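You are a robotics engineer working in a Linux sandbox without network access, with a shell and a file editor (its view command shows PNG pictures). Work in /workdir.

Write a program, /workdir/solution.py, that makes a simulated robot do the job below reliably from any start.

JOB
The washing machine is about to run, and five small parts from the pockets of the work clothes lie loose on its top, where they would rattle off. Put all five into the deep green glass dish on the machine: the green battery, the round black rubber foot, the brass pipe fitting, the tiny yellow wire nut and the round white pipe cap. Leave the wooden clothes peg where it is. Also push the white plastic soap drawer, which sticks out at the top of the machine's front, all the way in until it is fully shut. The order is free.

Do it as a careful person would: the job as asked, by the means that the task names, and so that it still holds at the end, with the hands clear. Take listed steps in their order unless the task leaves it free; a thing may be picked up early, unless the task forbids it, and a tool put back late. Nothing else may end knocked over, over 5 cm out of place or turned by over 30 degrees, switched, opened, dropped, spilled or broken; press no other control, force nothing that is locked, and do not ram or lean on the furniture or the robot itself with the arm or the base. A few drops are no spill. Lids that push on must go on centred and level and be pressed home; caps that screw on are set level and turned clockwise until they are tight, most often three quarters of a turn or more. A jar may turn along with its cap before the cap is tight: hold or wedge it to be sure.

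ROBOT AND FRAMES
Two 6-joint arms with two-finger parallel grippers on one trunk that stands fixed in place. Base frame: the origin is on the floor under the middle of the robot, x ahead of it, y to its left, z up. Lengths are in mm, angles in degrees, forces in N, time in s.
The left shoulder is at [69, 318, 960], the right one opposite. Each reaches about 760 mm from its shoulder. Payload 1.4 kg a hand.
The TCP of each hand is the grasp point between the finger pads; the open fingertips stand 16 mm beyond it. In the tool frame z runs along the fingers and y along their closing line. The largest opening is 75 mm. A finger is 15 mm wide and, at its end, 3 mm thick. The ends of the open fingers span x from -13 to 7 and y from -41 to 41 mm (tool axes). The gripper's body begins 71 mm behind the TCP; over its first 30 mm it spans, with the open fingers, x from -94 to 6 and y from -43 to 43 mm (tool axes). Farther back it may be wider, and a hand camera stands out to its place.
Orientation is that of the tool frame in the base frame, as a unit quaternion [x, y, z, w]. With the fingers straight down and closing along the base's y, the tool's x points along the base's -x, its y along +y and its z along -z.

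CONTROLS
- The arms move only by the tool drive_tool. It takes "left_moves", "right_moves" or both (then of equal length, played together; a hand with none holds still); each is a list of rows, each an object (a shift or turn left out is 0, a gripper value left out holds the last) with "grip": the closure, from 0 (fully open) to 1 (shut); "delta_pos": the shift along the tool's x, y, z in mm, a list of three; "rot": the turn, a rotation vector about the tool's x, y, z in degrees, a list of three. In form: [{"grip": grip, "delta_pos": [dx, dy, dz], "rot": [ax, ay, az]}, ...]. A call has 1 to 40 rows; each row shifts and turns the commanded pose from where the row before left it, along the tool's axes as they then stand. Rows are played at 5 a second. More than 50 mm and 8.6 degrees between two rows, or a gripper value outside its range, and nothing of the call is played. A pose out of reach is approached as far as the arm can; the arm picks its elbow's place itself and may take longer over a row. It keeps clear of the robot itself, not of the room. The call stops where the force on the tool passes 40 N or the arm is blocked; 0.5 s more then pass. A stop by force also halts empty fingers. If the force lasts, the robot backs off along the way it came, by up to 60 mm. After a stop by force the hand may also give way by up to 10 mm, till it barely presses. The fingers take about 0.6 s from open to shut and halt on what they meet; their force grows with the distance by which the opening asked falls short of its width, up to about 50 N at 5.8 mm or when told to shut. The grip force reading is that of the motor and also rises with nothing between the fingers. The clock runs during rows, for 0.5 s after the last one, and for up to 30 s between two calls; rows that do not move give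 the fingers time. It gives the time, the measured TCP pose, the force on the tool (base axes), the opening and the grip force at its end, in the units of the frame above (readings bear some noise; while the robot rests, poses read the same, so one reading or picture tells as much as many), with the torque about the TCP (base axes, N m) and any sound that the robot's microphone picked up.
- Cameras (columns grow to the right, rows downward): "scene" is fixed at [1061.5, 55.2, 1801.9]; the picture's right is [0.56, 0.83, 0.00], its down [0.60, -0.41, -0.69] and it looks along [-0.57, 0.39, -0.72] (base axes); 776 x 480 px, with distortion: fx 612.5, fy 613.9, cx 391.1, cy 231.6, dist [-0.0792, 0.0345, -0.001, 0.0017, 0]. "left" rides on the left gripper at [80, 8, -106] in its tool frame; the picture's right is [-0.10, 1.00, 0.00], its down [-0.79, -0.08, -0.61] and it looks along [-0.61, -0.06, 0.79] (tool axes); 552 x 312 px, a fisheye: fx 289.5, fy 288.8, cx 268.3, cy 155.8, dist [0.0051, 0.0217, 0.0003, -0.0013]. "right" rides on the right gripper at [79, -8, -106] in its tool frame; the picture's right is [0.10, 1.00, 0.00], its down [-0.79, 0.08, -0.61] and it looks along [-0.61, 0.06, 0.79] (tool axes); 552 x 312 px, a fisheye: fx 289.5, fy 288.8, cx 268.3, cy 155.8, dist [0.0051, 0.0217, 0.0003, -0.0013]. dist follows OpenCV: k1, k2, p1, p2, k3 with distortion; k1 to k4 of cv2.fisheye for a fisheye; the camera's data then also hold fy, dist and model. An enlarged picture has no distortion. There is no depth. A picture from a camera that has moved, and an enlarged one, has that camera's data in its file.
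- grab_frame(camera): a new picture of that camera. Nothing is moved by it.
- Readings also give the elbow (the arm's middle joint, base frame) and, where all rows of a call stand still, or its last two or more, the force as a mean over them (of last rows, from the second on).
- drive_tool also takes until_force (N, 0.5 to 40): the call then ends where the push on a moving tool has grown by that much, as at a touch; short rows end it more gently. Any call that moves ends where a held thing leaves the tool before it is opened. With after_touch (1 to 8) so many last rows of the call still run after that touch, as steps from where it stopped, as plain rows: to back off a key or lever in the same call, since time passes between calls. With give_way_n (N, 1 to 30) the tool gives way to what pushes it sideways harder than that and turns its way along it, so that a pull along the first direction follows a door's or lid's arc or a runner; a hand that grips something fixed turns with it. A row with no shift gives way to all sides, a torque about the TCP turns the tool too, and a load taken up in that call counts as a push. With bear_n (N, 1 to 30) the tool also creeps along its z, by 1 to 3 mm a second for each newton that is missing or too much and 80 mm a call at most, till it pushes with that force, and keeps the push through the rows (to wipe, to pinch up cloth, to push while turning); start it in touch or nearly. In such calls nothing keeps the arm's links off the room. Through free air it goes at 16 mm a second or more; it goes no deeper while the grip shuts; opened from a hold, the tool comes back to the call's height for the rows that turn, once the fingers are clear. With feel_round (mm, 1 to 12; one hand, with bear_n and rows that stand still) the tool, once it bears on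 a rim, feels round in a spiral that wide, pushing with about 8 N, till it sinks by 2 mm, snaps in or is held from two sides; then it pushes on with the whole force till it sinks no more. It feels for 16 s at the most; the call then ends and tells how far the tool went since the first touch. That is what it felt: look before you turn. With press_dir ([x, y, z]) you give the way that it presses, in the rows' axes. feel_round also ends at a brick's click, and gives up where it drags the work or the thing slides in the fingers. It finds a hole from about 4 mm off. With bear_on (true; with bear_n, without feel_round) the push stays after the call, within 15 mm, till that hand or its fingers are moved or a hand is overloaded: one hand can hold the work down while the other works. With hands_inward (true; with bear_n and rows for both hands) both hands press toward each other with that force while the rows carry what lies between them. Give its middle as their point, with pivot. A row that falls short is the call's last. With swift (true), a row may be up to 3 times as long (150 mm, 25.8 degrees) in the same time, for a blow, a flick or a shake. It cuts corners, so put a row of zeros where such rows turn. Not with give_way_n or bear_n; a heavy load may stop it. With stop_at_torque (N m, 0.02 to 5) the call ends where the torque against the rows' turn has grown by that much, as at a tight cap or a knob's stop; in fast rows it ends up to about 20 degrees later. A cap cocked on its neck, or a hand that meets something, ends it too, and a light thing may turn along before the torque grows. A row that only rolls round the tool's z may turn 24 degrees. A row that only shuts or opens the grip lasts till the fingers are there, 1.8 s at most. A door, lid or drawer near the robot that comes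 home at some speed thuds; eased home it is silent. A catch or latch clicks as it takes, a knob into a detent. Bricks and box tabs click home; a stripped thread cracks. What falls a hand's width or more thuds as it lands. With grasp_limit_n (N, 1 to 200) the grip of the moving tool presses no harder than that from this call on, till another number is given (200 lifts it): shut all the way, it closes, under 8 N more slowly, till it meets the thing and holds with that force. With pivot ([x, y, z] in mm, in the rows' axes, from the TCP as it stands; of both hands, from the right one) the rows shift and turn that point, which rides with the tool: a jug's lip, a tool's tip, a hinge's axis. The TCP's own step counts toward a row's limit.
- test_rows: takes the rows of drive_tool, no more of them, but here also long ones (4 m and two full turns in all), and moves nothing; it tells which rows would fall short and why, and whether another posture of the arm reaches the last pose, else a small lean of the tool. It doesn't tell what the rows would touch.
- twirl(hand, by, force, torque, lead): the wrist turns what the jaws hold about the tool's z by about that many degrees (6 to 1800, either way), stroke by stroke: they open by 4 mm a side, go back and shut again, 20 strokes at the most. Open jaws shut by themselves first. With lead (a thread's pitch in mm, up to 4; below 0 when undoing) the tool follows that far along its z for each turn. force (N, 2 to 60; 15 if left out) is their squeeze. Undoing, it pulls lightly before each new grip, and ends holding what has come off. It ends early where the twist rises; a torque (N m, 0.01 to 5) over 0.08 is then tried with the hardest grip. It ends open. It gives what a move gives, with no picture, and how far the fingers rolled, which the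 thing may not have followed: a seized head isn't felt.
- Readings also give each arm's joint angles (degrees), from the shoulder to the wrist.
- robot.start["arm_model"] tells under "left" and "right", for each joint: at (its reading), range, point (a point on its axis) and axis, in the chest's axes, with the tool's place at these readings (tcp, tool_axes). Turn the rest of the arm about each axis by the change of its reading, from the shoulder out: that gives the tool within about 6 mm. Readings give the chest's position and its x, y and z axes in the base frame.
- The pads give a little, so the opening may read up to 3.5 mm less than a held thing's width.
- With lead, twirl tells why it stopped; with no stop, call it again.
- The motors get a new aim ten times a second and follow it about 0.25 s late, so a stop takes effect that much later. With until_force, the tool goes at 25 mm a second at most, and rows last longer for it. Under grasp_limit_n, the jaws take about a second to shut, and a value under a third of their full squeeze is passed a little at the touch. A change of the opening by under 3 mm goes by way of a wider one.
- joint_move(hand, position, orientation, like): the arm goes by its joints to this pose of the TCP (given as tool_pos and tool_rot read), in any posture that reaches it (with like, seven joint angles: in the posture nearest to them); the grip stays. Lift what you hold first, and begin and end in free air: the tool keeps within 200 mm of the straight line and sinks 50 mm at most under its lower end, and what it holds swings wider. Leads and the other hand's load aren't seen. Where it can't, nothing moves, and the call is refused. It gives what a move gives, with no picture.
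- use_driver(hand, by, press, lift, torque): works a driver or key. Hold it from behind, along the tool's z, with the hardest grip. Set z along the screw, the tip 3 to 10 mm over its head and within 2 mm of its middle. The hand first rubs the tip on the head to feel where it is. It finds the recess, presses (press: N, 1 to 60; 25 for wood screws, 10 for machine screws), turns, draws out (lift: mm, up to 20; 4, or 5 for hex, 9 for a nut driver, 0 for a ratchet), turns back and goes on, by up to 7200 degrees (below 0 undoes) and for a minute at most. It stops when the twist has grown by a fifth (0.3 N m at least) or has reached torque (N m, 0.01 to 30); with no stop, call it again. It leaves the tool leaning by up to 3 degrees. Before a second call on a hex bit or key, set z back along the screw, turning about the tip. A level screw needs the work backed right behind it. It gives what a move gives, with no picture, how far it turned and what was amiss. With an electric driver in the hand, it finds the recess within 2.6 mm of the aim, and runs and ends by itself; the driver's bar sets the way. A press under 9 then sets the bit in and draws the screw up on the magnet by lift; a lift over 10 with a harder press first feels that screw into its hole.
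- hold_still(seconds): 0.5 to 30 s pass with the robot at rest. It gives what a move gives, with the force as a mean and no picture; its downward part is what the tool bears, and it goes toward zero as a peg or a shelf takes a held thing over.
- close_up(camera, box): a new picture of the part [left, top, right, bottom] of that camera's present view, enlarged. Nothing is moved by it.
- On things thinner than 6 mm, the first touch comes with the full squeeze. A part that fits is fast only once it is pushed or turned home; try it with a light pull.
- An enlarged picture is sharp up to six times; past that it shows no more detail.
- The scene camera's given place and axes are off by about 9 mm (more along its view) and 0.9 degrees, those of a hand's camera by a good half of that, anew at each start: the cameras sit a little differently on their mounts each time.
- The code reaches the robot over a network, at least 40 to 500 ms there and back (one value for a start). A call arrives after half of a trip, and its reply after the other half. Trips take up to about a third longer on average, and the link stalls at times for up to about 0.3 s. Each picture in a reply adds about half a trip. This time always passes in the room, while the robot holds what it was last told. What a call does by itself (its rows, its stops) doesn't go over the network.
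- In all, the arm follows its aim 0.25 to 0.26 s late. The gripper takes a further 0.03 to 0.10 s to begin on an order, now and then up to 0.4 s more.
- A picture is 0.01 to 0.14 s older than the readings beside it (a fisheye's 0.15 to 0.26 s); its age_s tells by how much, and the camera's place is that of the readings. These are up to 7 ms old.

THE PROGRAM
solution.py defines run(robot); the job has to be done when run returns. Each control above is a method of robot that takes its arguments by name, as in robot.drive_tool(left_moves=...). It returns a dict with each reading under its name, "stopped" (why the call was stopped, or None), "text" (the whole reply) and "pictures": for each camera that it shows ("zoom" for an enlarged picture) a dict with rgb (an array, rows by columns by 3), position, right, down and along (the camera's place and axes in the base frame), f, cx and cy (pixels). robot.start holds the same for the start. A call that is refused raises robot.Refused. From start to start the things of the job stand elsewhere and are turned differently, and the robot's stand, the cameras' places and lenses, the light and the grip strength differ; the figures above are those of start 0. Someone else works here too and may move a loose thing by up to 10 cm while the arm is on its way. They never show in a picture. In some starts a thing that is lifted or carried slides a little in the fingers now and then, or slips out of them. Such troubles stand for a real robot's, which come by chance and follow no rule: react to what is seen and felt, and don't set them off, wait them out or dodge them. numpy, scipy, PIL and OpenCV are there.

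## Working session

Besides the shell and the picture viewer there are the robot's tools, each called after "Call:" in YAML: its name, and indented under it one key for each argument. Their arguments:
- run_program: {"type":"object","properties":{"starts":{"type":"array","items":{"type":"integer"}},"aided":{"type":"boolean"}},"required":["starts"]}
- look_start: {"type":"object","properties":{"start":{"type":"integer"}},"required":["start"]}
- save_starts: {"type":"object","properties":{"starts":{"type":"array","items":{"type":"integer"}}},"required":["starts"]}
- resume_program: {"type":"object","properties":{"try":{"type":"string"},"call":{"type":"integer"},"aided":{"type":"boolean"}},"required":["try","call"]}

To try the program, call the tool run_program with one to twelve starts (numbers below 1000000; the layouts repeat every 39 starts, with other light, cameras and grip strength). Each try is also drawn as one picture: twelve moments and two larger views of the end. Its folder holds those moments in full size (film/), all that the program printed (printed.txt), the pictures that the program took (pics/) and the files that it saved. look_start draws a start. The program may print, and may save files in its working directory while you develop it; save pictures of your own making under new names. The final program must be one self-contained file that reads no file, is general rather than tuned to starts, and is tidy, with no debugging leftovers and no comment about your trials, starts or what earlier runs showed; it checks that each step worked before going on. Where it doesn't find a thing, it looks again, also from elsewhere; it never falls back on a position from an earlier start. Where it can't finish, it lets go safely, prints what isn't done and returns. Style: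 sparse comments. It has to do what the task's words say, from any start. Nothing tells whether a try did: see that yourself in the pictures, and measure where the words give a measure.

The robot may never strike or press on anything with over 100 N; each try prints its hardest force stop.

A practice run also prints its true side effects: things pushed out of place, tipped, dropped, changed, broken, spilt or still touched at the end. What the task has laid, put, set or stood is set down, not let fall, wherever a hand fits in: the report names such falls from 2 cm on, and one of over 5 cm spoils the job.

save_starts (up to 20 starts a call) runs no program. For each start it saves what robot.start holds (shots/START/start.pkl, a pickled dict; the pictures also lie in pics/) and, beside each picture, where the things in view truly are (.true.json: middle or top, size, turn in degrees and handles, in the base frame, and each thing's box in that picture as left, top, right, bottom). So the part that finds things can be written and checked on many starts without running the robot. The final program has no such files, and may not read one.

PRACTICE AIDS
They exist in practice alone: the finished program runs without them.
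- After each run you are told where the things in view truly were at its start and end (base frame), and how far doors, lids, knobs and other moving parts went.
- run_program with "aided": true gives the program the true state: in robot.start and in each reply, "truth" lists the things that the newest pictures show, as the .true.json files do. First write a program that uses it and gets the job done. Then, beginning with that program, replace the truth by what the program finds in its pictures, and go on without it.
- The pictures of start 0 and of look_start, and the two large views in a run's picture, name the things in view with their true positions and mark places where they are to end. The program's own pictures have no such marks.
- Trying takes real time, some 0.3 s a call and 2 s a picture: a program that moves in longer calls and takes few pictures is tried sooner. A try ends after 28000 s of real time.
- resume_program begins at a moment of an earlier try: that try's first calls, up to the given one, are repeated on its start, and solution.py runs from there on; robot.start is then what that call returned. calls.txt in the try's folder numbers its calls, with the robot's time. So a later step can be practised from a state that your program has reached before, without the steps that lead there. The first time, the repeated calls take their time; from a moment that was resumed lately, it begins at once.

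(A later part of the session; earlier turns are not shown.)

```bash
cd /workdir && cat src/c_world.py src/d_plans.py
```

```text
SLACK = np.array([0.5, 0.5, 0.5, 1.5, 1.5, 1.5])
SURE = {"dish": 0.45, "fitting": 0.42, "nut": 0.45, "foot": 0.55, "battery": 0.5, "peg": 0.4, "cap": 0.42}


class World:
    """A Kalman filter over the places of the things and the errors of cameras and arms."""

    def __init__(self):
        spreads = {"scene": [0.7, 0.7, 0.7, 8, 8, 8], "machine": [0] * 3, **{name: [0] * 3 for name in SHAPES}}
        for side in SHOULDERS:
            spreads[side, "joints"] = [1.0, 1.5, 2.5, 3.0, 2.5, 2.5]
            spreads[side, "sag"] = [1.0, 1.0, 1.0]
            spreads[side, "mount"] = [0.5, 0.5, 0.5, 4, 4, 4]
            spreads[side, "slack"] = SLACK
        ends = np.cumsum([len(s) for s in spreads.values()])
        self.at = {key: np.arange(end - len(s), end) for (key, s), end in zip(spreads.items(), ends)}
        self.x = np.zeros(ends[-1])
        self.cov = np.diag(np.concatenate(list(spreads.values())) ** 2.0)
        self.things = {}
        self.has_machine = False
        self.drawer = 200.0
        self.battery_votes = 0.0

    def reset(self, key, value, spread):
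        i = self.at[key]
        self.x[i] = value
        self.cov[i], self.cov[:, i] = 0, 0
        self.cov[i, i] = np.square(spread)

    def loosen(self, key, spread):
        i = self.at[key]
        self.cov[i, i] += np.square(spread)

    def joint_error(self, side, q):
        points = np.array(chain(side, q)[0])
        lever = norm((points[-1] - points[1:4])[:, :2]) / 500
        return self.x[self.at[side, "joints"]] + np.r_[0, self.x[self.at[side, "sag"]] * lever, 0, 0]

    def tool(self, side, q):
        """The true pose of a tool whose joints read q."""
        place, axes = forward(side, q + self.joint_error(side, q))
        slack = self.x[self.at[side, "slack"]]
        return place + slack[3:], twist(slack[:3]) @ axes

    def reading_for(self, side, place, axes):
        slack = self.x[self.at[side, "slack"]]
        q = inverse(side, place - slack[3:], twist(slack[:3]).T @ axes)
        return q - self.joint_error(side, q - self.joint_error(side, q))

    def camera(self, view):
        if not view.side:
            error = self.x[self.at["scene"]]
            return view.position + error[3:], twist(error[:3]) @ view.axes
        place, axes = self.tool(view.side, view.joints[view.side])
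        error = self.x[self.at[view.side, "mount"]]
        return place + axes @ (view.mount[0] + error[3:]), axes @ twist(error[:3]) @ view.mount[1]

    def frame(self, name, view=None):
        if name == "fingers":
            return self.tool(view.side, view.joints[view.side])
        x, y, yaw = self.x[self.at[name]]
        return np.array([x, y, TOP]), turn(2, yaw)

    def place(self, name):
        return self.frame(name)[0]

    def to_base(self, name, points, view=None):
        origin, axes = self.frame(name, view)
        return points @ axes.T + origin

    def to_local(self, name, points, view=None):
        origin, axes = self.frame(name, view)
        return (points - origin) @ axes

    def pixels(self, view, points):
        eye, axes = self.camera(view)
        return view.project((points - eye) @ axes)

    def on_top(self, points):
        """How far within the edges of the machine's top the points lie."""
        local = self.to_local("machine", points)
        return np.minimum(DEPTH / 2 - np.abs(local[..., 0] - DEPTH / 2), WIDTH / 2 - np.abs(local[..., 1]))

    def robot_mask(self, view):
        mask = np.zeros(view.value.shape, np.uint8)
        if view.side:
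            gap = view.gaps[view.side]
            solids = [finger(gap, s, *z) for s in (-1, 1) for z in ((16, -15), (-15, -46, -62))]
            solids.append(corners([[-95, -45, -86], [8, 45, -60]]))
            for solid in solids:
                self.paint(mask, view, self.to_base("fingers", solid, view), 4)
        else:
            self.paint(mask, view, corners(TRUNK[0] + [[0, 0, 840], [0, 0, 0]]), 1)
            for side, q in view.joints.items():
                for solid in arm_solids(side, q):
                    self.paint(mask, view, solid, 1)
        return mask

    def paint(self, mask, view, points, border):
        eye, axes = self.camera(view)
        if ((points - eye) @ axes[:, 2]).mean() > 0:
            hull = cv2.convexHull(np.clip(self.pixels(view, points), -5000, 5000).round().astype(np.int32))
            cv2.fillConvexPoly(mask, hull, 1)
            cv2.polylines(mask, [hull], True, 1, 2 * border)

    def hidden(self, view, name):
        """The pixels in which something else stands before the named thing."""
        if name == "fingers":
            mask, others = np.zeros(view.value.shape, np.uint8), [n for n in self.things if n == "foot"]
        else:
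            mask, eye = self.robot_mask(view), self.camera(view)[0]
            far = np.inf if name == "machine" else norm(self.place(name) - eye)
            others = [n for n in self.things if n != name and norm(self.place(n) - eye) < far]
        for other in others:
            self.paint(mask, view, self.to_base(other, self.things[other].points), 2)
        return mask

    def contour(self, view, name, thing=None):
        eye = self.to_local(name, self.camera(view)[0], view)
        if name == "machine":
            points, tangents, looks = top_edges(eye)
        elif name == "fingers":
            points, tangents, looks = finger_edges(view.gaps[view.side])
        else:
            points, tangents, looks = outline((thing or self.things[name]).pieces, eye)
        return points, *self.trace(view, name, points, tangents), looks

    def trace(self, view, name, points, tangents):
        """The pixels of outline points and the outward normals there."""
        uv, ahead = self.pixels(view, self.to_base(name, np.stack([points, points + 0.2 * tangents]), view))
        return uv, unit(ahead - uv)[:, ::-1] * [1, -1]

    def jacobian(self, view, name, points):
        keys = [(view.side, k) for k in ("joints", "sag", "mount", "slack")] if view.side else ["scene"]
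        keys = [(view.side, "mount")] if name == "fingers" else keys + [name]
        uv = self.pixels(view, self.to_base(name, points, view))
        result = np.zeros(uv.shape + self.x.shape)
        for i in np.concatenate([self.at[k] for k in keys]):
            self.x[i] += 0.01
            result[..., i] = (self.pixels(view, self.to_base(name, points, view)) - uv) / 0.01
            self.x[i] -= 0.01
        return result

    def match(self, view, name, thing=None, mask=None):
        """The best score of an outline within its uncertainty and the shift to it; None if out of sight."""
        points, uv, normal, looks = self.contour(view, name, thing)
        if len(uv) < 8 or view.inside(uv).mean() < 0.4:
            return None
        mask = self.hidden(view, name) if mask is None else mask
        moves = self.jacobian(view, name, points.mean(0))
        spread = moves @ self.cov @ moves.T + np.eye(2)
        step = np.clip(0.1 * np.ptp(uv, axis=0).min(), 1.8, 5)
        half = np.minimum(3.5 * np.sqrt(np.diag(spread)), 90)
        pitch = max(1.0, step / 2.5, half.max() / 35)
        shifts = np.stack(np.meshgrid(*[np.arange(-(h // pitch), h // pitch + 1) * pitch for h in half]), -1)
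        shifts = shifts.reshape(-1, 2)
        doubt = np.sum(shifts @ np.linalg.inv(spread) * shifts, -1)
        shifts, doubt = shifts[doubt < 13], doubt[doubt < 13]
        tried = uv + shifts[:, None]
        shown = view.inside(tried) & (sample(mask, tried) == 0)
        scores = np.where(shown, view.evidence(tried, normal, looks, step, 0.2 if thing else 0.7), 0.25).mean(1)
        best = np.argmax(scores - 0.004 * doubt)
        if scores[best] < SURE.get(name, 0.5) and shown[doubt.argmin()].mean() < 0.8:
            return None
        return scores[best], shifts[best]

    def absorb(self, view, name, shift=(0, 0), reach=4.0, prior=None):
        """Fit the outline of a thing to the picture's edges and take that into the filter."""
        prior = self.x.copy() if prior is None else prior
        mask, gain = self.hidden(view, name), None
        for width in (reach, max(reach / 2, 2.5), 2.0):
            points, uv, normal, looks = self.contour(view, name)
            if len(points) < 8:
                break
            found, good = view.snap(uv + shift, normal, looks, width)
            good &= view.inside(found) & (sample(mask, found) == 0)
            if good.sum() < 8:
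                break
            points, normal, miss = points[good], normal[good], (found - uv)[good]
            distance = norm(self.to_base(name, points, view) - self.camera(view)[0])
            rough = {"machine": 1.0, "peg": 1.2, "dish": 0.5}.get(name, 0.25)
            if name in self.things and self.things[name].lying and name != "battery":
                rough = 1.0
            sigma = np.hypot(0.45, rough * view.focus[0] / distance)
            slope = np.einsum("nk,nkj->nj", normal, self.jacobian(view, name, points))
            news = np.sum(miss * normal, -1) + slope @ (self.x - prior)
            rest = np.sum((miss - shift) * normal, -1) / width
            for _ in range(5):
                noise = (sigma**2 + rest**2) * max(len(points) / 10, 2)
                gain = self.cov @ slope.T @ np.linalg.inv(slope @ self.cov @ slope.T + np.diag(noise))
                self.x = prior + gain @ news
                rest = news - slope @ (self.x - prior)
            shift = (0, 0)
        if gain is None:
            self.x = prior
            return False
        self.cov = self.cov - gain @ slope @ self.cov
        self.cov = (self.cov + self.cov.T) / 2
        if name == "battery":
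            self.check_battery_ends(view, mask)
        return True

    def check_battery_ends(self, view, mask):
        """The grey end is faint, so every picture votes on which side of the green sleeve it lies."""
        i, support = self.at["battery"], []
        poses = self.x[i], np.r_[self.to_base("battery", np.array([-14.5, 0, 0]))[:2], self.x[i][2] + 180]
        for pose in poses:
            self.x[i] = pose
            _, uv, normal, looks = self.contour(view, "battery")
            edge = np.max([view.edge(uv + k * normal, normal, 0.04) for k in (-1, 0, 1)], 0)
            edge = np.where(view.inside(uv) & (sample(mask, uv) == 0), edge, 0.25)[looks == "edge"]
            support.append(edge.sum() / max(len(edge), 1))
        self.battery_votes += support[0] - support[1]
        self.x[i] = poses[int(self.battery_votes < 0)]
        self.battery_votes = abs(self.battery_votes)

    def track(self, view):
        """Update from one picture; gives the things seen and those missing from their places."""
        seen, missing = [], []
        if view.side:
            self.reset((view.side, "slack"), 0, SLACK)
            result = view.gaps[view.side] > 35 and self.match(view, "fingers")
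            if result and result[0] > 0.5:
                self.absorb(view, "fingers", result[1])
        for name in SHAPES:
            if name in self.things:
                self.loosen(name, [0.2, 0.2, 0.5 * self.things[name].long])
                result = self.match(view, name)
                if result and result[0] < SURE[name]:
                    far = view.side and norm(self.place(name) - view.position) > 230
                    missing += [name] * (not far)
                elif result and self.absorb(view, name, result[1]):
                    seen.append(name)
        if seen and self.has_machine:
            self.absorb(view, "machine", reach=5.0)
        return seen, missing

    def seeds(self, view, name, mask):
        """Places on the top at which the thing may be."""
        eye, axes = self.camera(view)
        if name == "cap":
            return self.cap_seeds(view, mask)
        like = (view.likeness(SHAPES[name][0][1]) > 0.4) & (mask == 0)
        _, _, stats, centres = cv2.connectedComponentsWithStats(like.astype(np.uint8))
        thing, seeds = Thing(name, name == "battery"), []
        for i in np.argsort(-stats[1:, cv2.CC_STAT_AREA])[:30] + 1:
            ray = axes @ view.ray(centres[i])
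            place = eye + ray * (TOP + thing.height / 2 - eye[2]) / min(ray[2], -1e-3)
            area = stats[i, cv2.CC_STAT_AREA] * (norm(place - eye) / view.focus[0]) ** 2
            near = self.on_top(place) > -12 if self.has_machine else norm(place[:2]) < 1200
            if near and 0.12 < area / (2 * thing.half_length * thing.height) < 3.5:
                seeds.append(place)
        return seeds[:4]

    def cap_seeds(self, view, mask):
        thing, best = Thing("cap"), []
        cell = np.stack(np.meshgrid(*[np.arange(-45, 46, 1.5)] * 2, [0]), -1).reshape(-1, 1, 3)
        for x, y in product(np.arange(45, DEPTH, 90), np.arange(-270, 271, 90)):
            centre = self.to_base("machine", np.array([x, y, 0]))
            places = centre + cell[self.on_top(centre + cell[:, 0]) > 0]
            places = places[view.inside(self.pixels(view, places[:, 0]))]
            if len(places):
                self.x[self.at["cap"]] = centre[0], centre[1], 0
                points, _, normal, _ = self.contour(view, "cap", thing)
                uv = self.pixels(view, places + points[::2])
                scores = (view.edge(uv, normal[::2]) * view.inside(uv) * (sample(mask, uv) == 0)).mean(1)
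                scores *= sample(view.likeness("pale"), uv.mean(1))
                best.append((scores.max(), places[scores.argmax(), 0]))
        return [place for _, place in sorted(best, key=lambda b: -b[0])[:4]]

    def find(self, views, name, doubt=0.0):
        """Search whole pictures for a thing whose place isn't known."""
        self.things.pop(name, None)
        self.battery_votes *= name != "battery"
        tries = [found for view in views for found in self.candidates(view, name)]
        if not tries or max(t[0] for t in tries) < SURE[name] + doubt + (0.16 if name == "cap" else 0.05):
            return False
        _, view, shift, self.things[name], pose = max(tries, key=lambda t: t[0])
        self.reset(name, pose, [40, 40, 15 * self.things[name].long])
        if not self.absorb(view, name, shift, 5.0):
            del self.things[name]
        return name in self.things

    def candidates(self, view, name):
        for place in self.seeds(view, name, self.robot_mask(view)):
            if any(self.distance(other, place) < 4 for other in self.things):
                continue
            self.x[self.at[name]] = place[0], place[1], 0
            mask = self.hidden(view, name)
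            for lying in {"battery": [True], "dish": [False], "peg": [False]}.get(name, [False, True]):
                thing, unusual = Thing(name, lying), lying and name != "battery"
                for yaw in range(0, 360, 15) if thing.long else [0]:
                    pose = [place[0], place[1], yaw]
                    self.reset(name, pose, [10 if name == "dish" else 5] * 2 + [10 * thing.long])
                    result = self.match_alone(view, name, thing, mask)
                    if result:
                        yield result[0] - 0.1 * unusual, view, result[1], thing, pose

    def match_alone(self, view, name, thing, mask):
        """Match with the camera taken as known, as befits a place read from that same picture."""
        whole, i = self.cov, self.at[name]
        self.cov = np.zeros_like(whole)
        self.cov[i, i] = whole[i, i]
        result = self.match(view, name, thing, mask)
        self.cov = whole
        return result

    def distance(self, name, points, hollow=False):
        """Signed distance of points from a thing."""
        thing, local = self.things[name], self.to_local(name, points)
        radial, z = norm(local[..., :2]), local[..., 2]
        if name == "dish":
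            inner = np.interp(z, [0, DISH_HEIGHT], [DISH_FOOT, DISH_RIM]) - DISH_WALL if hollow else -DISH_RIM
            return outside(np.stack([np.maximum(radial - DISH_RIM, inner - radial), z - DISH_HEIGHT], -1))
        if thing.long:
            return box_distance(local, np.array([thing.points.min(0), thing.points.max(0)]))
        return outside(np.stack([radial - thing.radius, z - thing.height], -1))

    def find_machine(self, view):
        """Search for the rectangle of the top round the dish; its front is the side toward the robot."""
        dish, pitch = self.place("dish"), 4
        steps = np.arange(-620, 621, pitch)
        cells = np.stack(np.meshgrid(steps, steps, [0], indexing="ij"), -1)[:, :, 0]
        free = (self.robot_mask(view) == 0).astype(np.float32)
        uv = self.pixels(view, dish + cells * 1.45)
        plan = np.dstack([np.log(sample(view.value, uv) + 0.05), sample(free, uv) * view.inside(uv)])
        deep, wide, best = round(DEPTH / pitch), round(WIDTH / pitch), (0, None)
        for yaw in bearing(dish) + np.arange(-70, 70.1, 1.0):
            at = ((cells @ turn(2, yaw).T)[..., 1::-1] / 1.45 + 620) / pitch
            shade, shown = cv2.split(sample(plan.astype(np.float32), at))
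            shown = cv2.erode((shown > 0.99).astype(np.uint8), np.ones((5, 5)))
            slopes, score = np.gradient(shade), 0
            for axis, sign in product((0, 1), (1, -1)):
                edge = ramp(sign * slopes[axis] - 2 * np.abs(slopes[1 - axis]), 0.003, 0.03) * shown
                edge = cv2.dilate(edge.astype(np.float32), np.ones((3, 1) if axis == 0 else (1, 3)))
                total = np.cumsum(edge, 1 - axis)
                if axis == 0:
                    score = score + (total[:, wide:] - total[:, :-wide])[slice(-deep) if sign > 0 else slice(deep, None)]
                else:
                    score = score + (total[deep:] - total[:-deep])[:, slice(-wide) if sign > 0 else slice(wide, None)]
            origins = cells[:-deep, :-wide] + [0, WIDTH / 2, 0]
            score *= (origins[..., 0] < -30) & (origins[..., 0] > 30 - DEPTH) & (np.abs(origins[..., 1]) < 270)
            robot = -dish @ turn(2, yaw) - origins
            score *= DEPTH / 2 - robot[..., 0] > np.abs(robot[..., 1])
            i = np.unravel_index(score.argmax(), score.shape)
            if score[i] > best[0]:
                best = score[i], [*(dish + turn(2, yaw) @ origins[i])[:2], yaw]
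        self.has_machine = best[0] > 0.25 * 2 * (deep + wide)
        if self.has_machine:
            self.reset("machine", best[1], [20, 20, 3])
            self.absorb(view, "machine", reach=6.0)
        return self.has_machine

    def measure_drawer(self, view, least=0.1):
        """How far the drawer sticks out; None where its front isn't seen."""
        eye, mask = self.to_local("machine", self.camera(view)[0]), self.robot_mask(view)
        outs, scores = np.arange(0, 210, 1.5), []
        for out in outs:
            points, tangents, _ = outline([(corners(box) - [out, 0, 0], "edge") for box in (PANEL, HANDLE)], eye, 120)
            uv, normal = self.trace(view, "machine", points, tangents)
            shade = np.log(sample(view.value, uv + np.arange(-7, 8)[:, None, None] * normal) + 0.05)
            step = ramp(np.abs(shade[:4].mean(0) - shade[-4:].mean(0)), 0.03, 0.15)
            step *= ramp(np.abs(shade[3:-6] - shade[6:-3]).max(0), 0.03, 0.12)
            in_front = points[:, 0] + (eye[0] - points[:, 0]) * points[:, 2] / (points[:, 2] - eye[2]) < 0
            shown = in_front & (points[:, 0] < -2) & view.inside(uv) & (sample(mask, uv) == 0)
            scores.append(np.where(shown, step - 0.5, 0).mean())
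        DBG.drawer(self, view, outs, scores)
        return outs[np.argmax(scores)] if max(scores) > least else None

    def clearance(self, points, skip=()):
        """The least distance of each set of points from all that is known to be there."""
        tray = np.array([[-self.drawer, PANEL[0, 1], -TOP], PANEL[1]])
        boxes = [*KEEP_OUT, tray, HANDLE - [self.drawer, 0, 0]] + [BODY] * ("machine" not in skip)
        local = self.to_local("machine", points)
        gaps = [box_distance(local, box) for box in boxes if self.has_machine]
        gaps += [box_distance(points, box) - 10 for box in TRUNK]
        gaps += [self.distance(name, points) for name in self.things if name not in skip]
        return np.min(gaps, (0, -1))


def outside(excess):
    return norm(np.maximum(excess, 0)) + np.minimum(excess.max(-1), 0)


def box_distance(points, box):
    return outside(np.maximum(box[0] - points, points - box[1]))


def arm_solids(side, q):
    """Convex bodies that cover an arm with some room to spare."""
    points, axes = chain(side, q)
    ball = 58 * unit(np.array([p for p in product((-1, 0, 1), repeat=3) if any(p)], float))
    joints = points[:5] + [points[-1] + axes @ [-44, 0, -100]]
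    solids = [np.vstack([a + ball, b + ball]) for a, b in zip(joints, joints[1:])]
    hand = np.vstack([corners([[-110, -85, -110], [22, 85, -45]]), corners([[-20, -55, 30], [22, 55, 30]])])
    stalk = corners([[-20, -35, -150], [115, 35, -95]])
    motor = corners([[-165, -55, -225], [-40, 55, -110]])
    return solids + [points[-1] + solid @ axes.T for solid in (hand, stalk, motor)]


Plan = namedtuple("Plan", "cost place axes gap")
FINGERTIP = np.array([1.0, 0.0, 16.0])


def strain(side, place, axes):
    """From 0 to 1 as a pose nears the ends of the joints' ranges, and infinite beyond."""
    q = inverse(side, place, axes)
    room = (np.minimum(q - JOINT_RANGE[0], JOINT_RANGE[1] - q) - [4, 4, 1, 5, 6, 6]).min(-1)
    return np.where(room < 0, np.inf, ramp(room, 10, 0))


def cheapest(cost, count):
    order = np.argsort(cost)[:count]
    return order[np.isfinite(cost[order])]


def best_plan(cost, place, axes, gap):
    for i in cheapest(cost, 1):
        return Plan(cost[i], place[i], axes[i], np.broadcast_to(gap, cost.shape)[i])
    return None


def tightness(room, least, ample):
    return np.where(room < least, np.inf, ramp(room, ample, least) ** 2)


def plan_grasp(world, side, name):
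    thing, (centre, frame) = world.things[name], world.frame(name)
    ways = [(frame[:, 1], 2 * thing.radius, 40, 0)] + [(frame[:, 0], 2 * thing.half_length, 22, 3)] * thing.long
    plans = []
    for (across, width, slant, extra), spare in product(ways, (22, 12)):
        heading, tilt, lean, depth = grid(bearing(centre - SHOULDERS[side]) + np.arange(-112, 113, 8.0),
                                          np.r_[-10:40:8.0, 42:80:2.0], np.arange(-30, 31, 7.5), [6, 11])
        axes, hand = attitude(heading, tilt, lean), hand_points(side, min(width + spare, 75))
        place = centre + 3 * axes[:, :, 0] * (depth[:, None] < 10) - axes[:, :, 2] * depth[:, None]
        tips, camera = posed(hand[hand[:, 2] > 15], place, axes), posed(hand[hand[:, 0] > 30], place, axes)
        camera = np.where(world.on_top(camera) > -8, camera[..., 2], np.inf)
        place[:, 2] += TOP + np.maximum((1 if thing.lying else 4) - tips[..., 2].min(1), 5 - camera.min(1))
        upper_tip = place[:, 2] - TOP + axes[:, 2] @ [5, 0, 16] + np.abs(axes[:, 2, 1]) * width / 2
        bite = (thing.radius if thing.lying else thing.height - 4) - upper_tip
        askew = np.degrees(np.arccos(np.minimum(np.abs(turn(2, heading)[:, :, 1] @ across), 1))) * thing.long
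        cost = (extra + (22 - spare) / 8 + (depth - 6) / 4 + ((tilt - 20) / 30) ** 2 + np.abs(lean) / 7
                + np.abs(heading - heading.mean()) / 120 + 4 * tightness(slant - askew, 0, slant)
                + 6 * tightness(bite, 0, 5 if thing.lying else 13)
                + 2 * strain(side, place, axes) + np.minimum(strain(side, place + 50 * UP, axes), 2))
        i = cheapest(cost, 500)
        if len(i):
            room = world.clearance(posed(hand, place[i], axes[i]), skip=("machine", name))
            plans.append(best_plan(cost[i] + 8 * tightness(room, 2, 16), place[i], axes[i], min(width + spare, 75)))
        if plans and plans[-1] and plans[-1].cost < 2:
            break
    return min(filter(None, plans), key=lambda plan: plan.cost, default=None)


def plan_release(world, side, load, gap, taken):
    """The pose in which the load hangs lowest in the dish, beside the spots taken and clear of the glass."""
    dish = world.place("dish")
    outward = bearing(dish - SHOULDERS[side])
    heading, tilt, x, y = grid([-24.0, 0, 24], np.arange(16, 91, 4.0), np.arange(-40, 21, 4.0), [-18, -9, 0, 9, 18])
    axes, spots = attitude(outward + heading, tilt), np.stack([x, y, 0 * x], -1) @ turn(2, outward).T
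    place = dish + spots - axes @ load.mean(0)
    place[:, 2] = TOP + DISH_HEIGHT + 45
    inside = DISH_RIM - DISH_WALL - norm((posed(load, place, axes) - dish)[..., :2]).max(1)
    cost = np.abs(heading) / 12 + tilt / 20 + 60 * tightness(inside, 2, 18)
    cost[np.isinf(strain(side, place - 30 * UP, axes))] = np.inf
    body, floor = np.vstack([hand_points(side, gap), load]), TOP + DISH_WALL + (38 if taken else 3)
    sinking, fits = cheapest(cost, 900), np.zeros(len(cost), bool)
    while len(sinking):
        points = posed(body, place[sinking] - 3 * UP, axes[sinking])
        free = world.distance("dish", points, hollow=True).min(1) > 9
        sinking = sinking[free & (points[:, -len(load):, 2].min(1) > floor)]
        place[sinking, 2] -= 3
        fits[sinking] = True
    cost += (place + axes @ load.mean(0))[:, 2] - TOP + 12 * strain(side, place, axes)
    cost += sum(12 * ramp(norm((spots - spot)[:, :2]), 16, 7) for spot in taken)
    i = cheapest(np.where(fits, cost, np.inf), 150)
    for _ in range(10 * bool(len(i))):
        low = i[world.clearance(posed(body, place[i], axes[i]), skip=("dish",)) < 9]
        place[low, 2] += 4
        cost[low] += 4
    return best_plan(cost[i], place[i], axes[i], gap)


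def plan_push(world, side):
    """The pose in which shut fingers touch the front of the drawer when that is home."""
    yaw, out = bearing(world.frame("machine")[1][:, 0]), world.drawer
    heading, tilt, lean, y = grid(np.arange(-90, 91, 10.0), np.arange(20, 71, 10.0), np.arange(-40, 41, 10.0),
                                  PANEL[:, 1].mean() + np.array([-78, -40, 0, 40, 78]))
    axes, inward = attitude(yaw + heading, tilt, lean), turn(2, yaw)[:, 0]
    place = world.to_base("machine", np.stack([0 * y, y, 0 * y - 55], -1)) - axes @ FINGERTIP
    cost = (6 * tightness(axes[:, :, 2] @ inward, 0.2, 0.8) + np.abs(tilt - 45) / 40 + np.abs(lean) / 40
            + np.abs(heading) / 100 + np.abs(y - y.mean()) / 50)
    start = place - (out + 22) * inward
    cost += sum(strain(side, p, axes) for p in (place + 20 * inward, start, start + 130 * UP))
    i, hand = cheapest(cost, 500), hand_points(side, 0)
    for opening, touch in ((0, place[i]), (out, start[i])):
        world.drawer = opening
        cost[i] += 4 * tightness(world.clearance(posed(hand[hand[:, 2] < -20], touch, axes[i])), 8, 20)
    return best_plan(cost[i], place[i], axes[i], 0)


def plan_set_down(world, side, other, grasp, load):
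    """A pose that puts the load, as it stood, on a free spot near to the other arm."""
    x, y, swing = grid(np.arange(40, 250, 15.0), np.arange(-255, 256, 15.0), np.arange(-60, 61, 15.0))
    spots, axes = world.to_base("machine", np.stack([x, y, 0 * x], -1)), turn(2, swing) @ grasp.axes
    place = spots - axes @ load.mean(0)
    place[:, 2] = grasp.place[2]
    cost = norm(spots - SHOULDERS[other]) / 15 + 2 * strain(side, place, axes) + strain(side, place + 50 * UP, axes)
    i = cheapest(cost, 900)
    if not len(i):
        return None
    for points, least, ample in ((hand_points(side, grasp.gap), 4, 20), (load, 15, 50)):
        cost[i] += 8 * tightness(world.clearance(posed(points, place[i], axes[i]), skip=("machine",)), least, ample)
    cost[i] += tightness(world.clearance(posed(hand_points(side, grasp.gap), place[i], axes[i])), -3, 0)
    return best_plan(cost[i], place[i], axes[i], grasp.gap)


def plan_view(side, target):
    """A high pose from which the hand's camera sees a place on the top ahead of the fingers."""
    heading = bearing(target - SHOULDERS[side])
    reach, height, tilt = grid(np.arange(220, 600, 20.0), [130, 160, 190], np.arange(10, 41, 5.0))
    place, axes = SHOULDERS[side] + reach[:, None] * turn(2, heading)[:, 0], attitude(heading, tilt)
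    place[:, 2] = TOP + height
    sight = np.einsum("nij,ni->nj", axes, target - place) - [80, 0, -106]
    off_axis = np.degrees(np.arctan2(-sight[:, 0], sight[:, 2]))
    return best_plan(np.abs(off_axis - 22) / 4 + norm(sight) / 100 + strain(side, place, axes), place, axes, 75)


def plan_rest(world, side, view, avoid=None):
    """The joint angles of a folded arm that hides as little of the machine as may be."""
    sign, options = np.sign(SHOULDERS[side][1]), []
    spots = np.stack(grid(np.arange(-120, 400, 25), np.arange(-300, 301, 25), [0]), -1)
    uv = world.pixels(view, world.to_base("machine", spots))
    for swing in range(-20, 101, 20):
        q, mask = np.array([sign * swing, -35, 112, 73, 0, 0]), np.zeros(view.value.shape, np.uint8)
        for solid in arm_solids(side, q):
            world.paint(mask, view, solid, 1)
        if avoid is None or abs(q[0] - avoid) > 50:
            options.append((sample(mask, uv).mean() * world.has_machine + abs(swing - 40) * 2e-4, q))
    return min(options, key=lambda option: option[0])[1]


def plan_route(world, side, start, goal, body):
    """Joint angles from start to goal, raised at the shoulder wherever something is in the way."""
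    route = np.linspace(start, goal, int(np.abs(goal - start).max() / 2.5) + 2)
    lifts, each = np.zeros(len(route)), np.arange(len(route))
    for i, q in enumerate(route):
        while lifts[i] < 40 and world.clearance(posed(body, *world.tool(side, q - [0, lifts[i], 0, 0, 0, 0]))) < 28:
            lifts[i] += 1
    route[:, 1] -= np.max(lifts - 2 * np.maximum(np.abs(each - each[:, None]) - 1, 0), 1)
    return [*route, goal]
```

```bash
cd /workdir && cat src/e_arm.py src/f_job.py dev/dbg.py dev/build.py dev/sum.sh
```

```text
class Arm:
    def __init__(self, job, side):
        self.job, self.world, self.side = job, job.world, side
        self.aim = self.read()
        self.bias = np.zeros(3)
        self.part = self.load = self.grasp = None
        self.oriented = self.resting = False

    def read(self):
        reading = self.job.reading
        return (np.array(reading[self.side + "_tool_pos"], float),
                Rotation.from_quat(reading[self.side + "_tool_rot"]).as_matrix())

    def joints(self):
        return inverse(self.side, *self.read())

    def pose(self):
        return self.world.tool(self.side, self.joints())

    def gap(self):
        return self.job.reading[self.side + "_grip_width"]

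    def force(self):
        return np.array(self.job.reading[self.side + "_force"])

    def body(self, gap=0):
        hand = hand_points(self.side, max(gap, self.gap()))
        return np.vstack([hand, self.load]) if self.part else hand

    def drive(self, rows):
        self.resting = False
        for i in range(0, len(rows), 40):
            moves = {self.side + "_moves": rows[i:i + 40]}
            self.job.reading = self.job.robot.drive_tool(grasp_limit_n=20, **moves)
            stopped = self.job.reading["stopped"]
            DBG.move(self)
            if stopped or norm(self.read()[0] - self.aim[0]) > 60 and i + 40 >= len(rows):
                self.aim, self.bias = self.read(), np.zeros(3)
                raise Trouble(f"the {self.side} arm stopped short: {stopped or 'it did not follow'}")
            if self.part and self.gap() < 4:
                raise Trouble(f"the {NAMES[self.part]} left the fingers")

    def follow(self, route, pace):
        rows = []
        for q in route:
            (place, axes), (goal, goal_axes) = self.aim, forward(self.side, np.clip(q, *JOINT_RANGE))
            swing = Rotation.from_matrix(axes.T @ goal_axes).as_rotvec(degrees=True)
            count = int(max(norm(goal - place) / pace, norm(swing) / 7)) + 1
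            for i in range(count):
                shift = (goal - place) / count @ axes @ twist(swing * i / count)
                rows.append({"delta_pos": shift.tolist(), "rot": (swing / count).tolist()})
            self.aim = goal, goal_axes
        self.drive(rows + [{}])

    def grip(self, gap):
        self.drive([{"grip": float(np.clip(1 - gap / 75, 0, 1))}, {}, {}])

    def line(self, place, axes, pace=12):
        self.follow([self.world.reading_for(self.side, place + self.bias, axes)], pace)

    def settle(self, place, axes, across=2.5, height=3.0, rounds=7):
        """Go straight to a pose and work off what the soft joints leave of the way."""
        for _ in range(rounds):
            self.line(place, axes, 8)
            miss = place - self.pose()[0]
            DBG.log("   miss", miss, "bias", self.bias)
            if norm(miss[:2]) < across and abs(miss[2]) < height:
                break
            self.bias = np.clip(self.bias + 0.5 * miss, [-8, -8, -14], [8, 8, 20])
        return miss

    def above(self, place, axes, least, room, gap=0):
        """The nearest place straight above at which the hand has that much room."""
        body, place = self.body(gap), place + least * UP
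        while place[2] < TOP + 220 and self.world.clearance(posed(body, place, axes)) < room:
            place = place + 5 * UP
        return place

    def rise(self, least=0):
        place, axes = self.pose()
        goal = self.above(place, axes, max(least, TOP + 75 - place[2]), 22)
        if goal[2] > place[2] + 4:
            self.bias[2] = max(self.bias[2], 0)
            self.line(goal + 8 * UP, axes)

    def travel(self, goal, gap=None):
        self.rise()
        self.bias = np.zeros(3)
        if gap is not None and abs(gap - self.gap()) > 3:
            self.grip(gap)
        self.follow(plan_route(self.world, self.side, inverse(self.side, *self.aim), goal, self.body()), 30)

    def hover(self, plan, least):
        for arm in self.job.arms.values():
            if arm is not self:
                arm.rest()
        place = self.above(plan.place, plan.axes, least, 18, plan.gap)
        self.travel(self.world.reading_for(self.side, place, plan.axes), None if self.part else plan.gap)

    def rest(self, elsewhere=False):
        if elsewhere or not self.resting:
            self.travel(plan_rest(self.world, self.side, self.job.scene, self.joints()[0] if elsewhere else None))
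            self.resting = True


class Job:
    def __init__(self, robot):
        self.robot, self.reading, self.world = robot, robot.start, World()
        self.arms = {side: Arm(self, side) for side in SHOULDERS}
        self.scene = self.view(robot.start["pictures"]["scene"])
        self.done, self.taken, self.tries = set(), [], Counter()
        self.lost_at, self.faint, self.stale = {}, set(), True

    def view(self, picture, side=None):
        return View(picture, side, {s: arm.joints() for s, arm in self.arms.items()},
                    {s: arm.gap() for s, arm in self.arms.items()})

    def look(self, side=None):
        camera = side or "scene"
        return self.view(self.robot.grab_frame(camera=camera)["pictures"][camera], side)

    def zoom(self, points):
        uv = self.world.pixels(self.scene, points)
        low = np.clip(uv.min(0) - 8, 0, self.scene.size - 41)
        high = np.clip(uv.max(0) + 8, low + 40, self.scene.size - 1)
        reply = self.robot.close_up(camera="scene", box=[int(v) for v in (*low, *high)])
        return self.view(reply["pictures"]["zoom"])

    def unknown(self):
        held = [arm.part for arm in self.arms.values()]
        return [name for name in SHAPES if name not in (*self.world.things, *self.done, *held)]

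    def search(self, views):
        """Follow the known things in these pictures and seek the others; tells whether any has moved."""
        world, seen, missing = self.world, set(), set()
        for view in views:
            found, gone = world.track(view)
            seen.update(found)
            missing.update(name for name in gone if not (view.side and name in self.faint))
            DBG.look(self, view, found, gone)
        for name in missing - seen:
            self.lost_at[name] = world.place(name)
            del world.things[name]
        new = {name for name in self.unknown() if world.find(views, name)}
        unmoved = {name for name in new if norm(world.place(name) - self.lost_at.pop(name, 0)) < 5}
        self.faint |= unmoved
        DBG.found(self, new, missing - seen)
        return bool((new | missing - seen) - (unmoved & missing))

    def survey(self):
        """Find all that lies on the top, from other viewpoints too if something is wanting."""
        world = self.world
        for elsewhere in (False, True):
            for arm in self.arms.values():
                if not arm.part:
                    arm.rest(elsewhere)
            if not world.has_machine:
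                self.scene = self.look()
                if not (world.find([self.scene], "dish") and world.find_machine(self.scene)):
                    continue
            boxes = [[[x, y, 0], [x + 320, y + 345, 40]] for x in (-20, 240) for y in (-320, -25)]
            views = [self.zoom(world.to_base("machine", corners(box))) for box in boxes]
            self.search(views + [self.look()] * ("dish" in self.unknown()))
            for name in self.done & set(PARTS):
                if world.find(views, name, doubt=0.1):
                    print(f"the {NAMES[name]} lies outside the dish")
                    self.done.remove(name)
            if not self.unknown():
                break
        if not world.has_machine:
            raise Trouble("the machine with the dish is not to be seen")
        for x, y in product((90, 260), (-190, 0, 190)):
            if self.unknown() and self.tries["sweep"] < 12:
                self.tries["sweep"] += 1
                spot = world.to_base("machine", np.array([x, y, 0]))
                self.inspect(self.nearest(spot), spot)
        self.stale = False

    def nearest(self, place):
        return min(self.arms.values(), key=lambda arm: (not arm.part, norm(place - SHOULDERS[arm.side])))

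    def inspect(self, arm, spot):
        arm.hover(plan_view(arm.side, spot), 0)
        view = self.look(arm.side)
        self.search([view])
        arm.oriented = True
        return view

    def orient(self, arm):
        """A first look from above shows how far the arm's readings are off."""
        if not arm.oriented:
            places = [self.world.place(name) for name in self.world.things]
            self.inspect(arm, np.mean([self.world.place("dish")] * 3 + places, 0))

    def confirm(self, arm, widely=True):
        """Sharpen the places from where the hand is, and make sure that nothing has been moved."""
        world, views = self.world, [self.look(arm.side)]
        if widely:
            views.append(self.zoom(np.vstack([world.to_base(n, t.points) for n, t in world.things.items()])))
        if self.search(views):
            raise Moved("things on the top are not where they were")

    def find_drawer(self):
        front = self.world.to_base("machine", corners(DRAWER_WAY))
        for arm in self.arms.values():
            arm.rest()
        out = self.world.measure_drawer(self.zoom(front))
        if out is None:
            out = self.world.measure_drawer(self.inspect(self.nearest(front.mean(0)), front.mean(0)))
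        if out is None:
            raise Trouble("the soap drawer is not to be seen")
        self.world.drawer = out

    def shut_drawer(self):
        world = self.world
        self.find_drawer()
        self.orient(self.nearest(world.place("dish")))
        plans = [(plan, arm) for arm in self.arms.values() if (plan := plan_push(world, arm.side))]
        if not plans:
            raise Trouble("the soap drawer is out of reach")
        plan, arm = min(plans, key=lambda p: p[0].cost + (not p[1].oriented))
        DBG.plan(self, "push %s" % world.drawer, arm, plan)
        inward, spot = world.frame("machine")[1][:, 0], world.to_local("machine", plan.place)
        run_up = (world.drawer + 22) * inward
        self.orient(arm)
        arm.hover(plan._replace(place=world.to_base("machine", spot) - run_up), 130)
        self.search([self.look(arm.side)])
        home = world.to_base("machine", spot)
        arm.settle(home - run_up + 130 * UP, plan.axes, 6, 15)
        arm.settle(home - run_up, plan.axes, 6, 6)
        arm.settle(home - 25 * inward, plan.axes, 6, 6)
        begin, push, clicked = arm.pose()[0], arm.force(), False
        for step in range(5, 66, 5):
            arm.line(home + (step - 25) * inward, plan.axes)
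            clicked |= "click" in self.reading["text"]
            held_up = step - (arm.pose()[0] - begin) @ inward > 15 or (push - arm.force()) @ inward > 15
            DBG.log("  push", step, (arm.pose()[0] - home) @ inward, (push - arm.force()) @ inward)
            if held_up:
                break
        short = (home - arm.pose()[0]) @ inward
        DBG.log("drawer short %.1f" % short, held_up)
        arm.line(home - 45 * inward, plan.axes)
        world.drawer = 0.0
        arm.rise(130)
        if not held_up or short > (35 if clicked else 12):
            raise Trouble("the soap drawer is not home yet")
        self.done.add("drawer")

    def choose(self):
        """The part that is easiest to take, with the arm for it."""
        world, options = self.world, []
        for arm in self.arms.values():
            detour = 6 * ramp(norm(world.place("dish") - SHOULDERS[arm.side]), 740, 800)
            for name in PARTS:
                if name in world.things and self.tries[name] < 6 and (plan := plan_grasp(world, arm.side, name)):
                    options.append((plan.cost + detour + 2 * max(self.tries[name] - 1, 0), arm, name))
        return min(options, key=lambda option: option[0])[1:] if options else None

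    def pick(self, arm, name):
        world = self.world
        self.orient(arm)
        plan = name in world.things and plan_grasp(world, arm.side, name)
        if not plan:
            raise Trouble(f"there is no way to grasp the {NAMES[name]}")
        DBG.plan(self, name, arm, plan)
        offset = plan.place - world.place(name)
        arm.hover(plan, 45)
        self.confirm(arm)
        arm.settle(world.place(name) + offset + 24 * UP, plan.axes, 3, 7)
        self.confirm(arm, widely=False)
        miss = arm.settle(world.place(name) + offset, plan.axes)
        if norm(miss) > 10:
            raise Trouble(f"the hand did not get down to the {NAMES[name]}")
        arm.grip(0)
        DBG.log("  gap", arm.gap())
        if arm.gap() < 5:
            arm.grip(plan.gap)
            raise Trouble(f"the fingers missed the {NAMES[name]}")
        place, axes = arm.pose()
        load = (world.to_base(name, world.things.pop(name).points[::3]) - place) @ axes
        arm.part, arm.load, arm.grasp = name, load - [0, load[:, 1].mean(), 0], plan._replace(place=place, axes=axes)
        arm.rise(40)

    def deliver(self, arm):
        world, name = self.world, arm.part
        if "dish" not in world.things:
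            raise Trouble("the dish is not to be seen")
        other = next(a for a in self.arms.values() if a is not arm)
        gap = min(arm.gap() + 11, 75)
        plan = plan_release(world, arm.side, arm.load, gap, self.taken)
        if norm(world.place("dish") - SHOULDERS[other.side]) < norm(world.place("dish") - SHOULDERS[arm.side]) - 20:
            if not plan or plan.axes[2, 2] > -0.15:
                spot = plan_set_down(world, arm.side, other.side, arm.grasp, arm.load)
                if spot:
                    return self.set_down(arm, spot)
        if not plan:
            raise Trouble("the dish is out of reach")
        DBG.plan(self, "release", arm, plan)
        offset = plan.place - world.place("dish")
        arm.hover(plan, 10)
        self.confirm(arm)
        goal = world.place("dish") + offset
        arm.settle(goal + 18 * UP, plan.axes, 3, 8)
        if norm(arm.settle(goal + 3 * UP, plan.axes, 4, 6, rounds=2)[:2]) > 8:
            raise Trouble("the hand did not get into the dish")
        arm.part = None
        arm.grip(gap)
        self.done.add(name)
        self.taken.append(offset + plan.axes @ arm.load.mean(0))
        arm.rise(20)

    def set_down(self, arm, plan):
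        DBG.plan(self, "set down", arm, plan)
        arm.hover(plan, 45)
        self.confirm(arm)
        arm.settle(plan.place + 20 * UP, plan.axes, 5, 7)
        arm.settle(plan.place - UP, plan.axes, 5, 2.5)
        arm.part = None
        arm.grip(plan.gap)
        arm.rise(50)
        self.stale = True

    def step(self):
        """Do the next piece of the job; False once nothing more can be done."""
        if self.stale:
            self.survey()
        for arm in self.arms.values():
            if arm.part:
                self.tries["carry", arm.part] += 1
                if self.tries["carry", arm.part] > 7:
                    return False
                self.deliver(arm)
                return True
        if "drawer" not in self.done and self.tries["drawer"] < 3:
            self.tries["drawer"] += 1
            self.shut_drawer()
            return True
        self.orient(self.nearest(self.world.place("dish")))
        choice = self.choose()
        if not choice:
            self.survey()
            view = self.zoom(self.world.to_base("machine", corners(DRAWER_WAY)))
            if "drawer" in self.done and (self.world.measure_drawer(view, 0.25) or 0) > 20:
                self.done.remove("drawer")
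                return True
            choice = self.choose()
        if choice:
            self.tries[choice[1]] += 1
            self.pick(*choice)
        return bool(choice)

    def recover(self, trouble):
        self.stale = bool(self.unknown()) or not isinstance(trouble, Moved)
        for arm in self.arms.values():
            if arm.part:
                self.reading = self.robot.hold_still(seconds=1.5)
            if arm.part and arm.gap() < 4:
                if norm((arm.pose()[0] - self.world.place("dish"))[:2]) < DISH_RIM + 40:
                    self.done.add(arm.part)
                arm.part, self.stale = None, True

    def finish(self):
        for arm in self.arms.values():
            if arm.part and (spot := plan_set_down(self.world, arm.side, arm.side, arm.grasp, arm.load)):
                self.set_down(arm, spot)
        for arm in self.arms.values():
            arm.rest()

    def run(self):
        if self.world.find([self.scene], "dish"):
            self.world.find_machine(self.scene)
        for _ in range(60):
            try:
                if not self.step():
                    break
            except Trouble as trouble:
                print(trouble)
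                DBG.log("!!", trouble)
                self.recover(trouble)


def run(robot):
    job = Job(robot)
    for stage in (job.run, job.finish):
        try:
            stage()
        except (Trouble, robot.Refused) as trouble:
            print(trouble)
    left = [NAMES[name] for name in (*PARTS, "drawer") if name not in job.done]
    print("Not done: " + ", ".join(left) if left else "All five parts are in the dish and the soap drawer is shut.")
    DBG.end(job)


class Debug:
    def __init__(s):
        s.f=open('dbg.txt','w'); s.n=0; s.L=[]; s.T={}; np.set_printoptions(precision=1,suppress=True,linewidth=200)
    def log(s,*a): print(*a,file=s.f,flush=True)
    def move(s,arm):
        r=arm.job.reading; heard=[l for l in r['text'].split('\n') if 'heard' in l]
        s.log('    mv',arm.side[0],r['t'],arm.read()[0],'err',arm.read()[0]-arm.aim[0],'F',arm.force(),'g',arm.gap(),r['stopped'] or '',*heard)
    def plan(s,job,what,arm,p):
        R=p.axes; s.log('PLAN',what,arm.side,'cost %.1f tilt %.0f lean %.0f'%(p.cost,np.degrees(np.arctan2(-R[2,0],-R[2,2])),np.degrees(np.arcsin(R[2,1]))),p.place,'q',inverse(arm.side,p.place,R).round(),'gap',p.gap)
    def look(s,job,view,seen,gone):
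        import pickle
        W=job.world; k=2; s.n+=1
        im=cv2.resize(np.ascontiguousarray(view.picture['rgb']),None,fx=k,fy=k,interpolation=cv2.INTER_CUBIC)
        for n in list(W.things)+['machine']*int(W.has_machine)+['fingers']*bool(view.side):
            p,uv,nr,l=W.contour(view,n)
            for a in uv:
                if np.abs(a).max()<3000: cv2.circle(im,tuple(int(v) for v in (a+.5)*k),1,(0,80,255) if n in gone else (255,0,0),-1)
        cv2.putText(im,str(s.n),(10,40),0,1.3,(255,255,0),3)
        cv2.imwrite('v%03d.jpg'%s.n,im[...,::-1])
        s.L.append((s.n,view.picture,view.side,view.joints,view.gaps,W.x.copy(),W.cov.copy(),{n:t.lying for n,t in W.things.items()}))
        s.log('  look',s.n,view.side,seen,'GONE %s'%gone if gone else '',*(('slack',W.x[W.at[view.side,'slack']],'mount',W.x[W.at[view.side,'mount']][3:]) if view.side else ()))
    def drawer(s,W,view,outs,sc):
        s.log('  drawer view',outs[np.argmax(sc)],'%.2f'%max(sc)); s.L.append(('drawer',view.picture,view.side,view.joints,view.gaps,W.x.copy(),W.cov.copy(),{n:t.lying for n,t in W.things.items()}))
    def found(s,job,new,lost):
        W=job.world
        if new or lost: s.log('  FOUND',[(n,'L'*W.things[n].lying,W.x[W.at[n]].round().tolist()) for n in new],'LOST',lost)
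    def end(s,job):
        import pickle
        pickle.dump(s.L,open('views.pkl','wb'))
DBG=Debug()
import glob,sys,re
src=''.join(open(f).read() for f in sorted(glob.glob('/workdir/src/*.py')))
if 'final' in sys.argv: src=''.join(l for l in src.splitlines(True) if not l.strip().startswith('DBG.'))
else: src+=open('/workdir/dev/dbg.py').read()
compile(src,'solution.py','exec'); open('/workdir/solution.py','w').write(src); print(len(src.splitlines()),'lines')
#!/bin/bash
# summary of a batch: dev/sum.sh 012
for d in runs/$1_*; do echo "== $d"; grep -E '^PLAN|!!|GONE|LOST \{|heard|drawer|gap [0-9.]+$' $d/dbg.txt | sed -E "s/'//g; s/ q \[.*//; s/ slack.*//; s/^    mv.*heard/heard/; s/^PLAN //; s/ \[ ?[0-9. -]+ ([0-9]+)\.[0-9 ]*\]/ z\1/; s/ cost / /; s/ tilt / t/; s/ lean -?0 / /; s/  look ([0-9]+ [a-zA-Z]+) \[.*\] GONE/look \1 GONE/; s/release/rel/; s/np.float64//g;s/(\.[0-9][0-9])[0-9]+/\1/g" | tr '\n' ';' | tr -s ' '; echo; done
```

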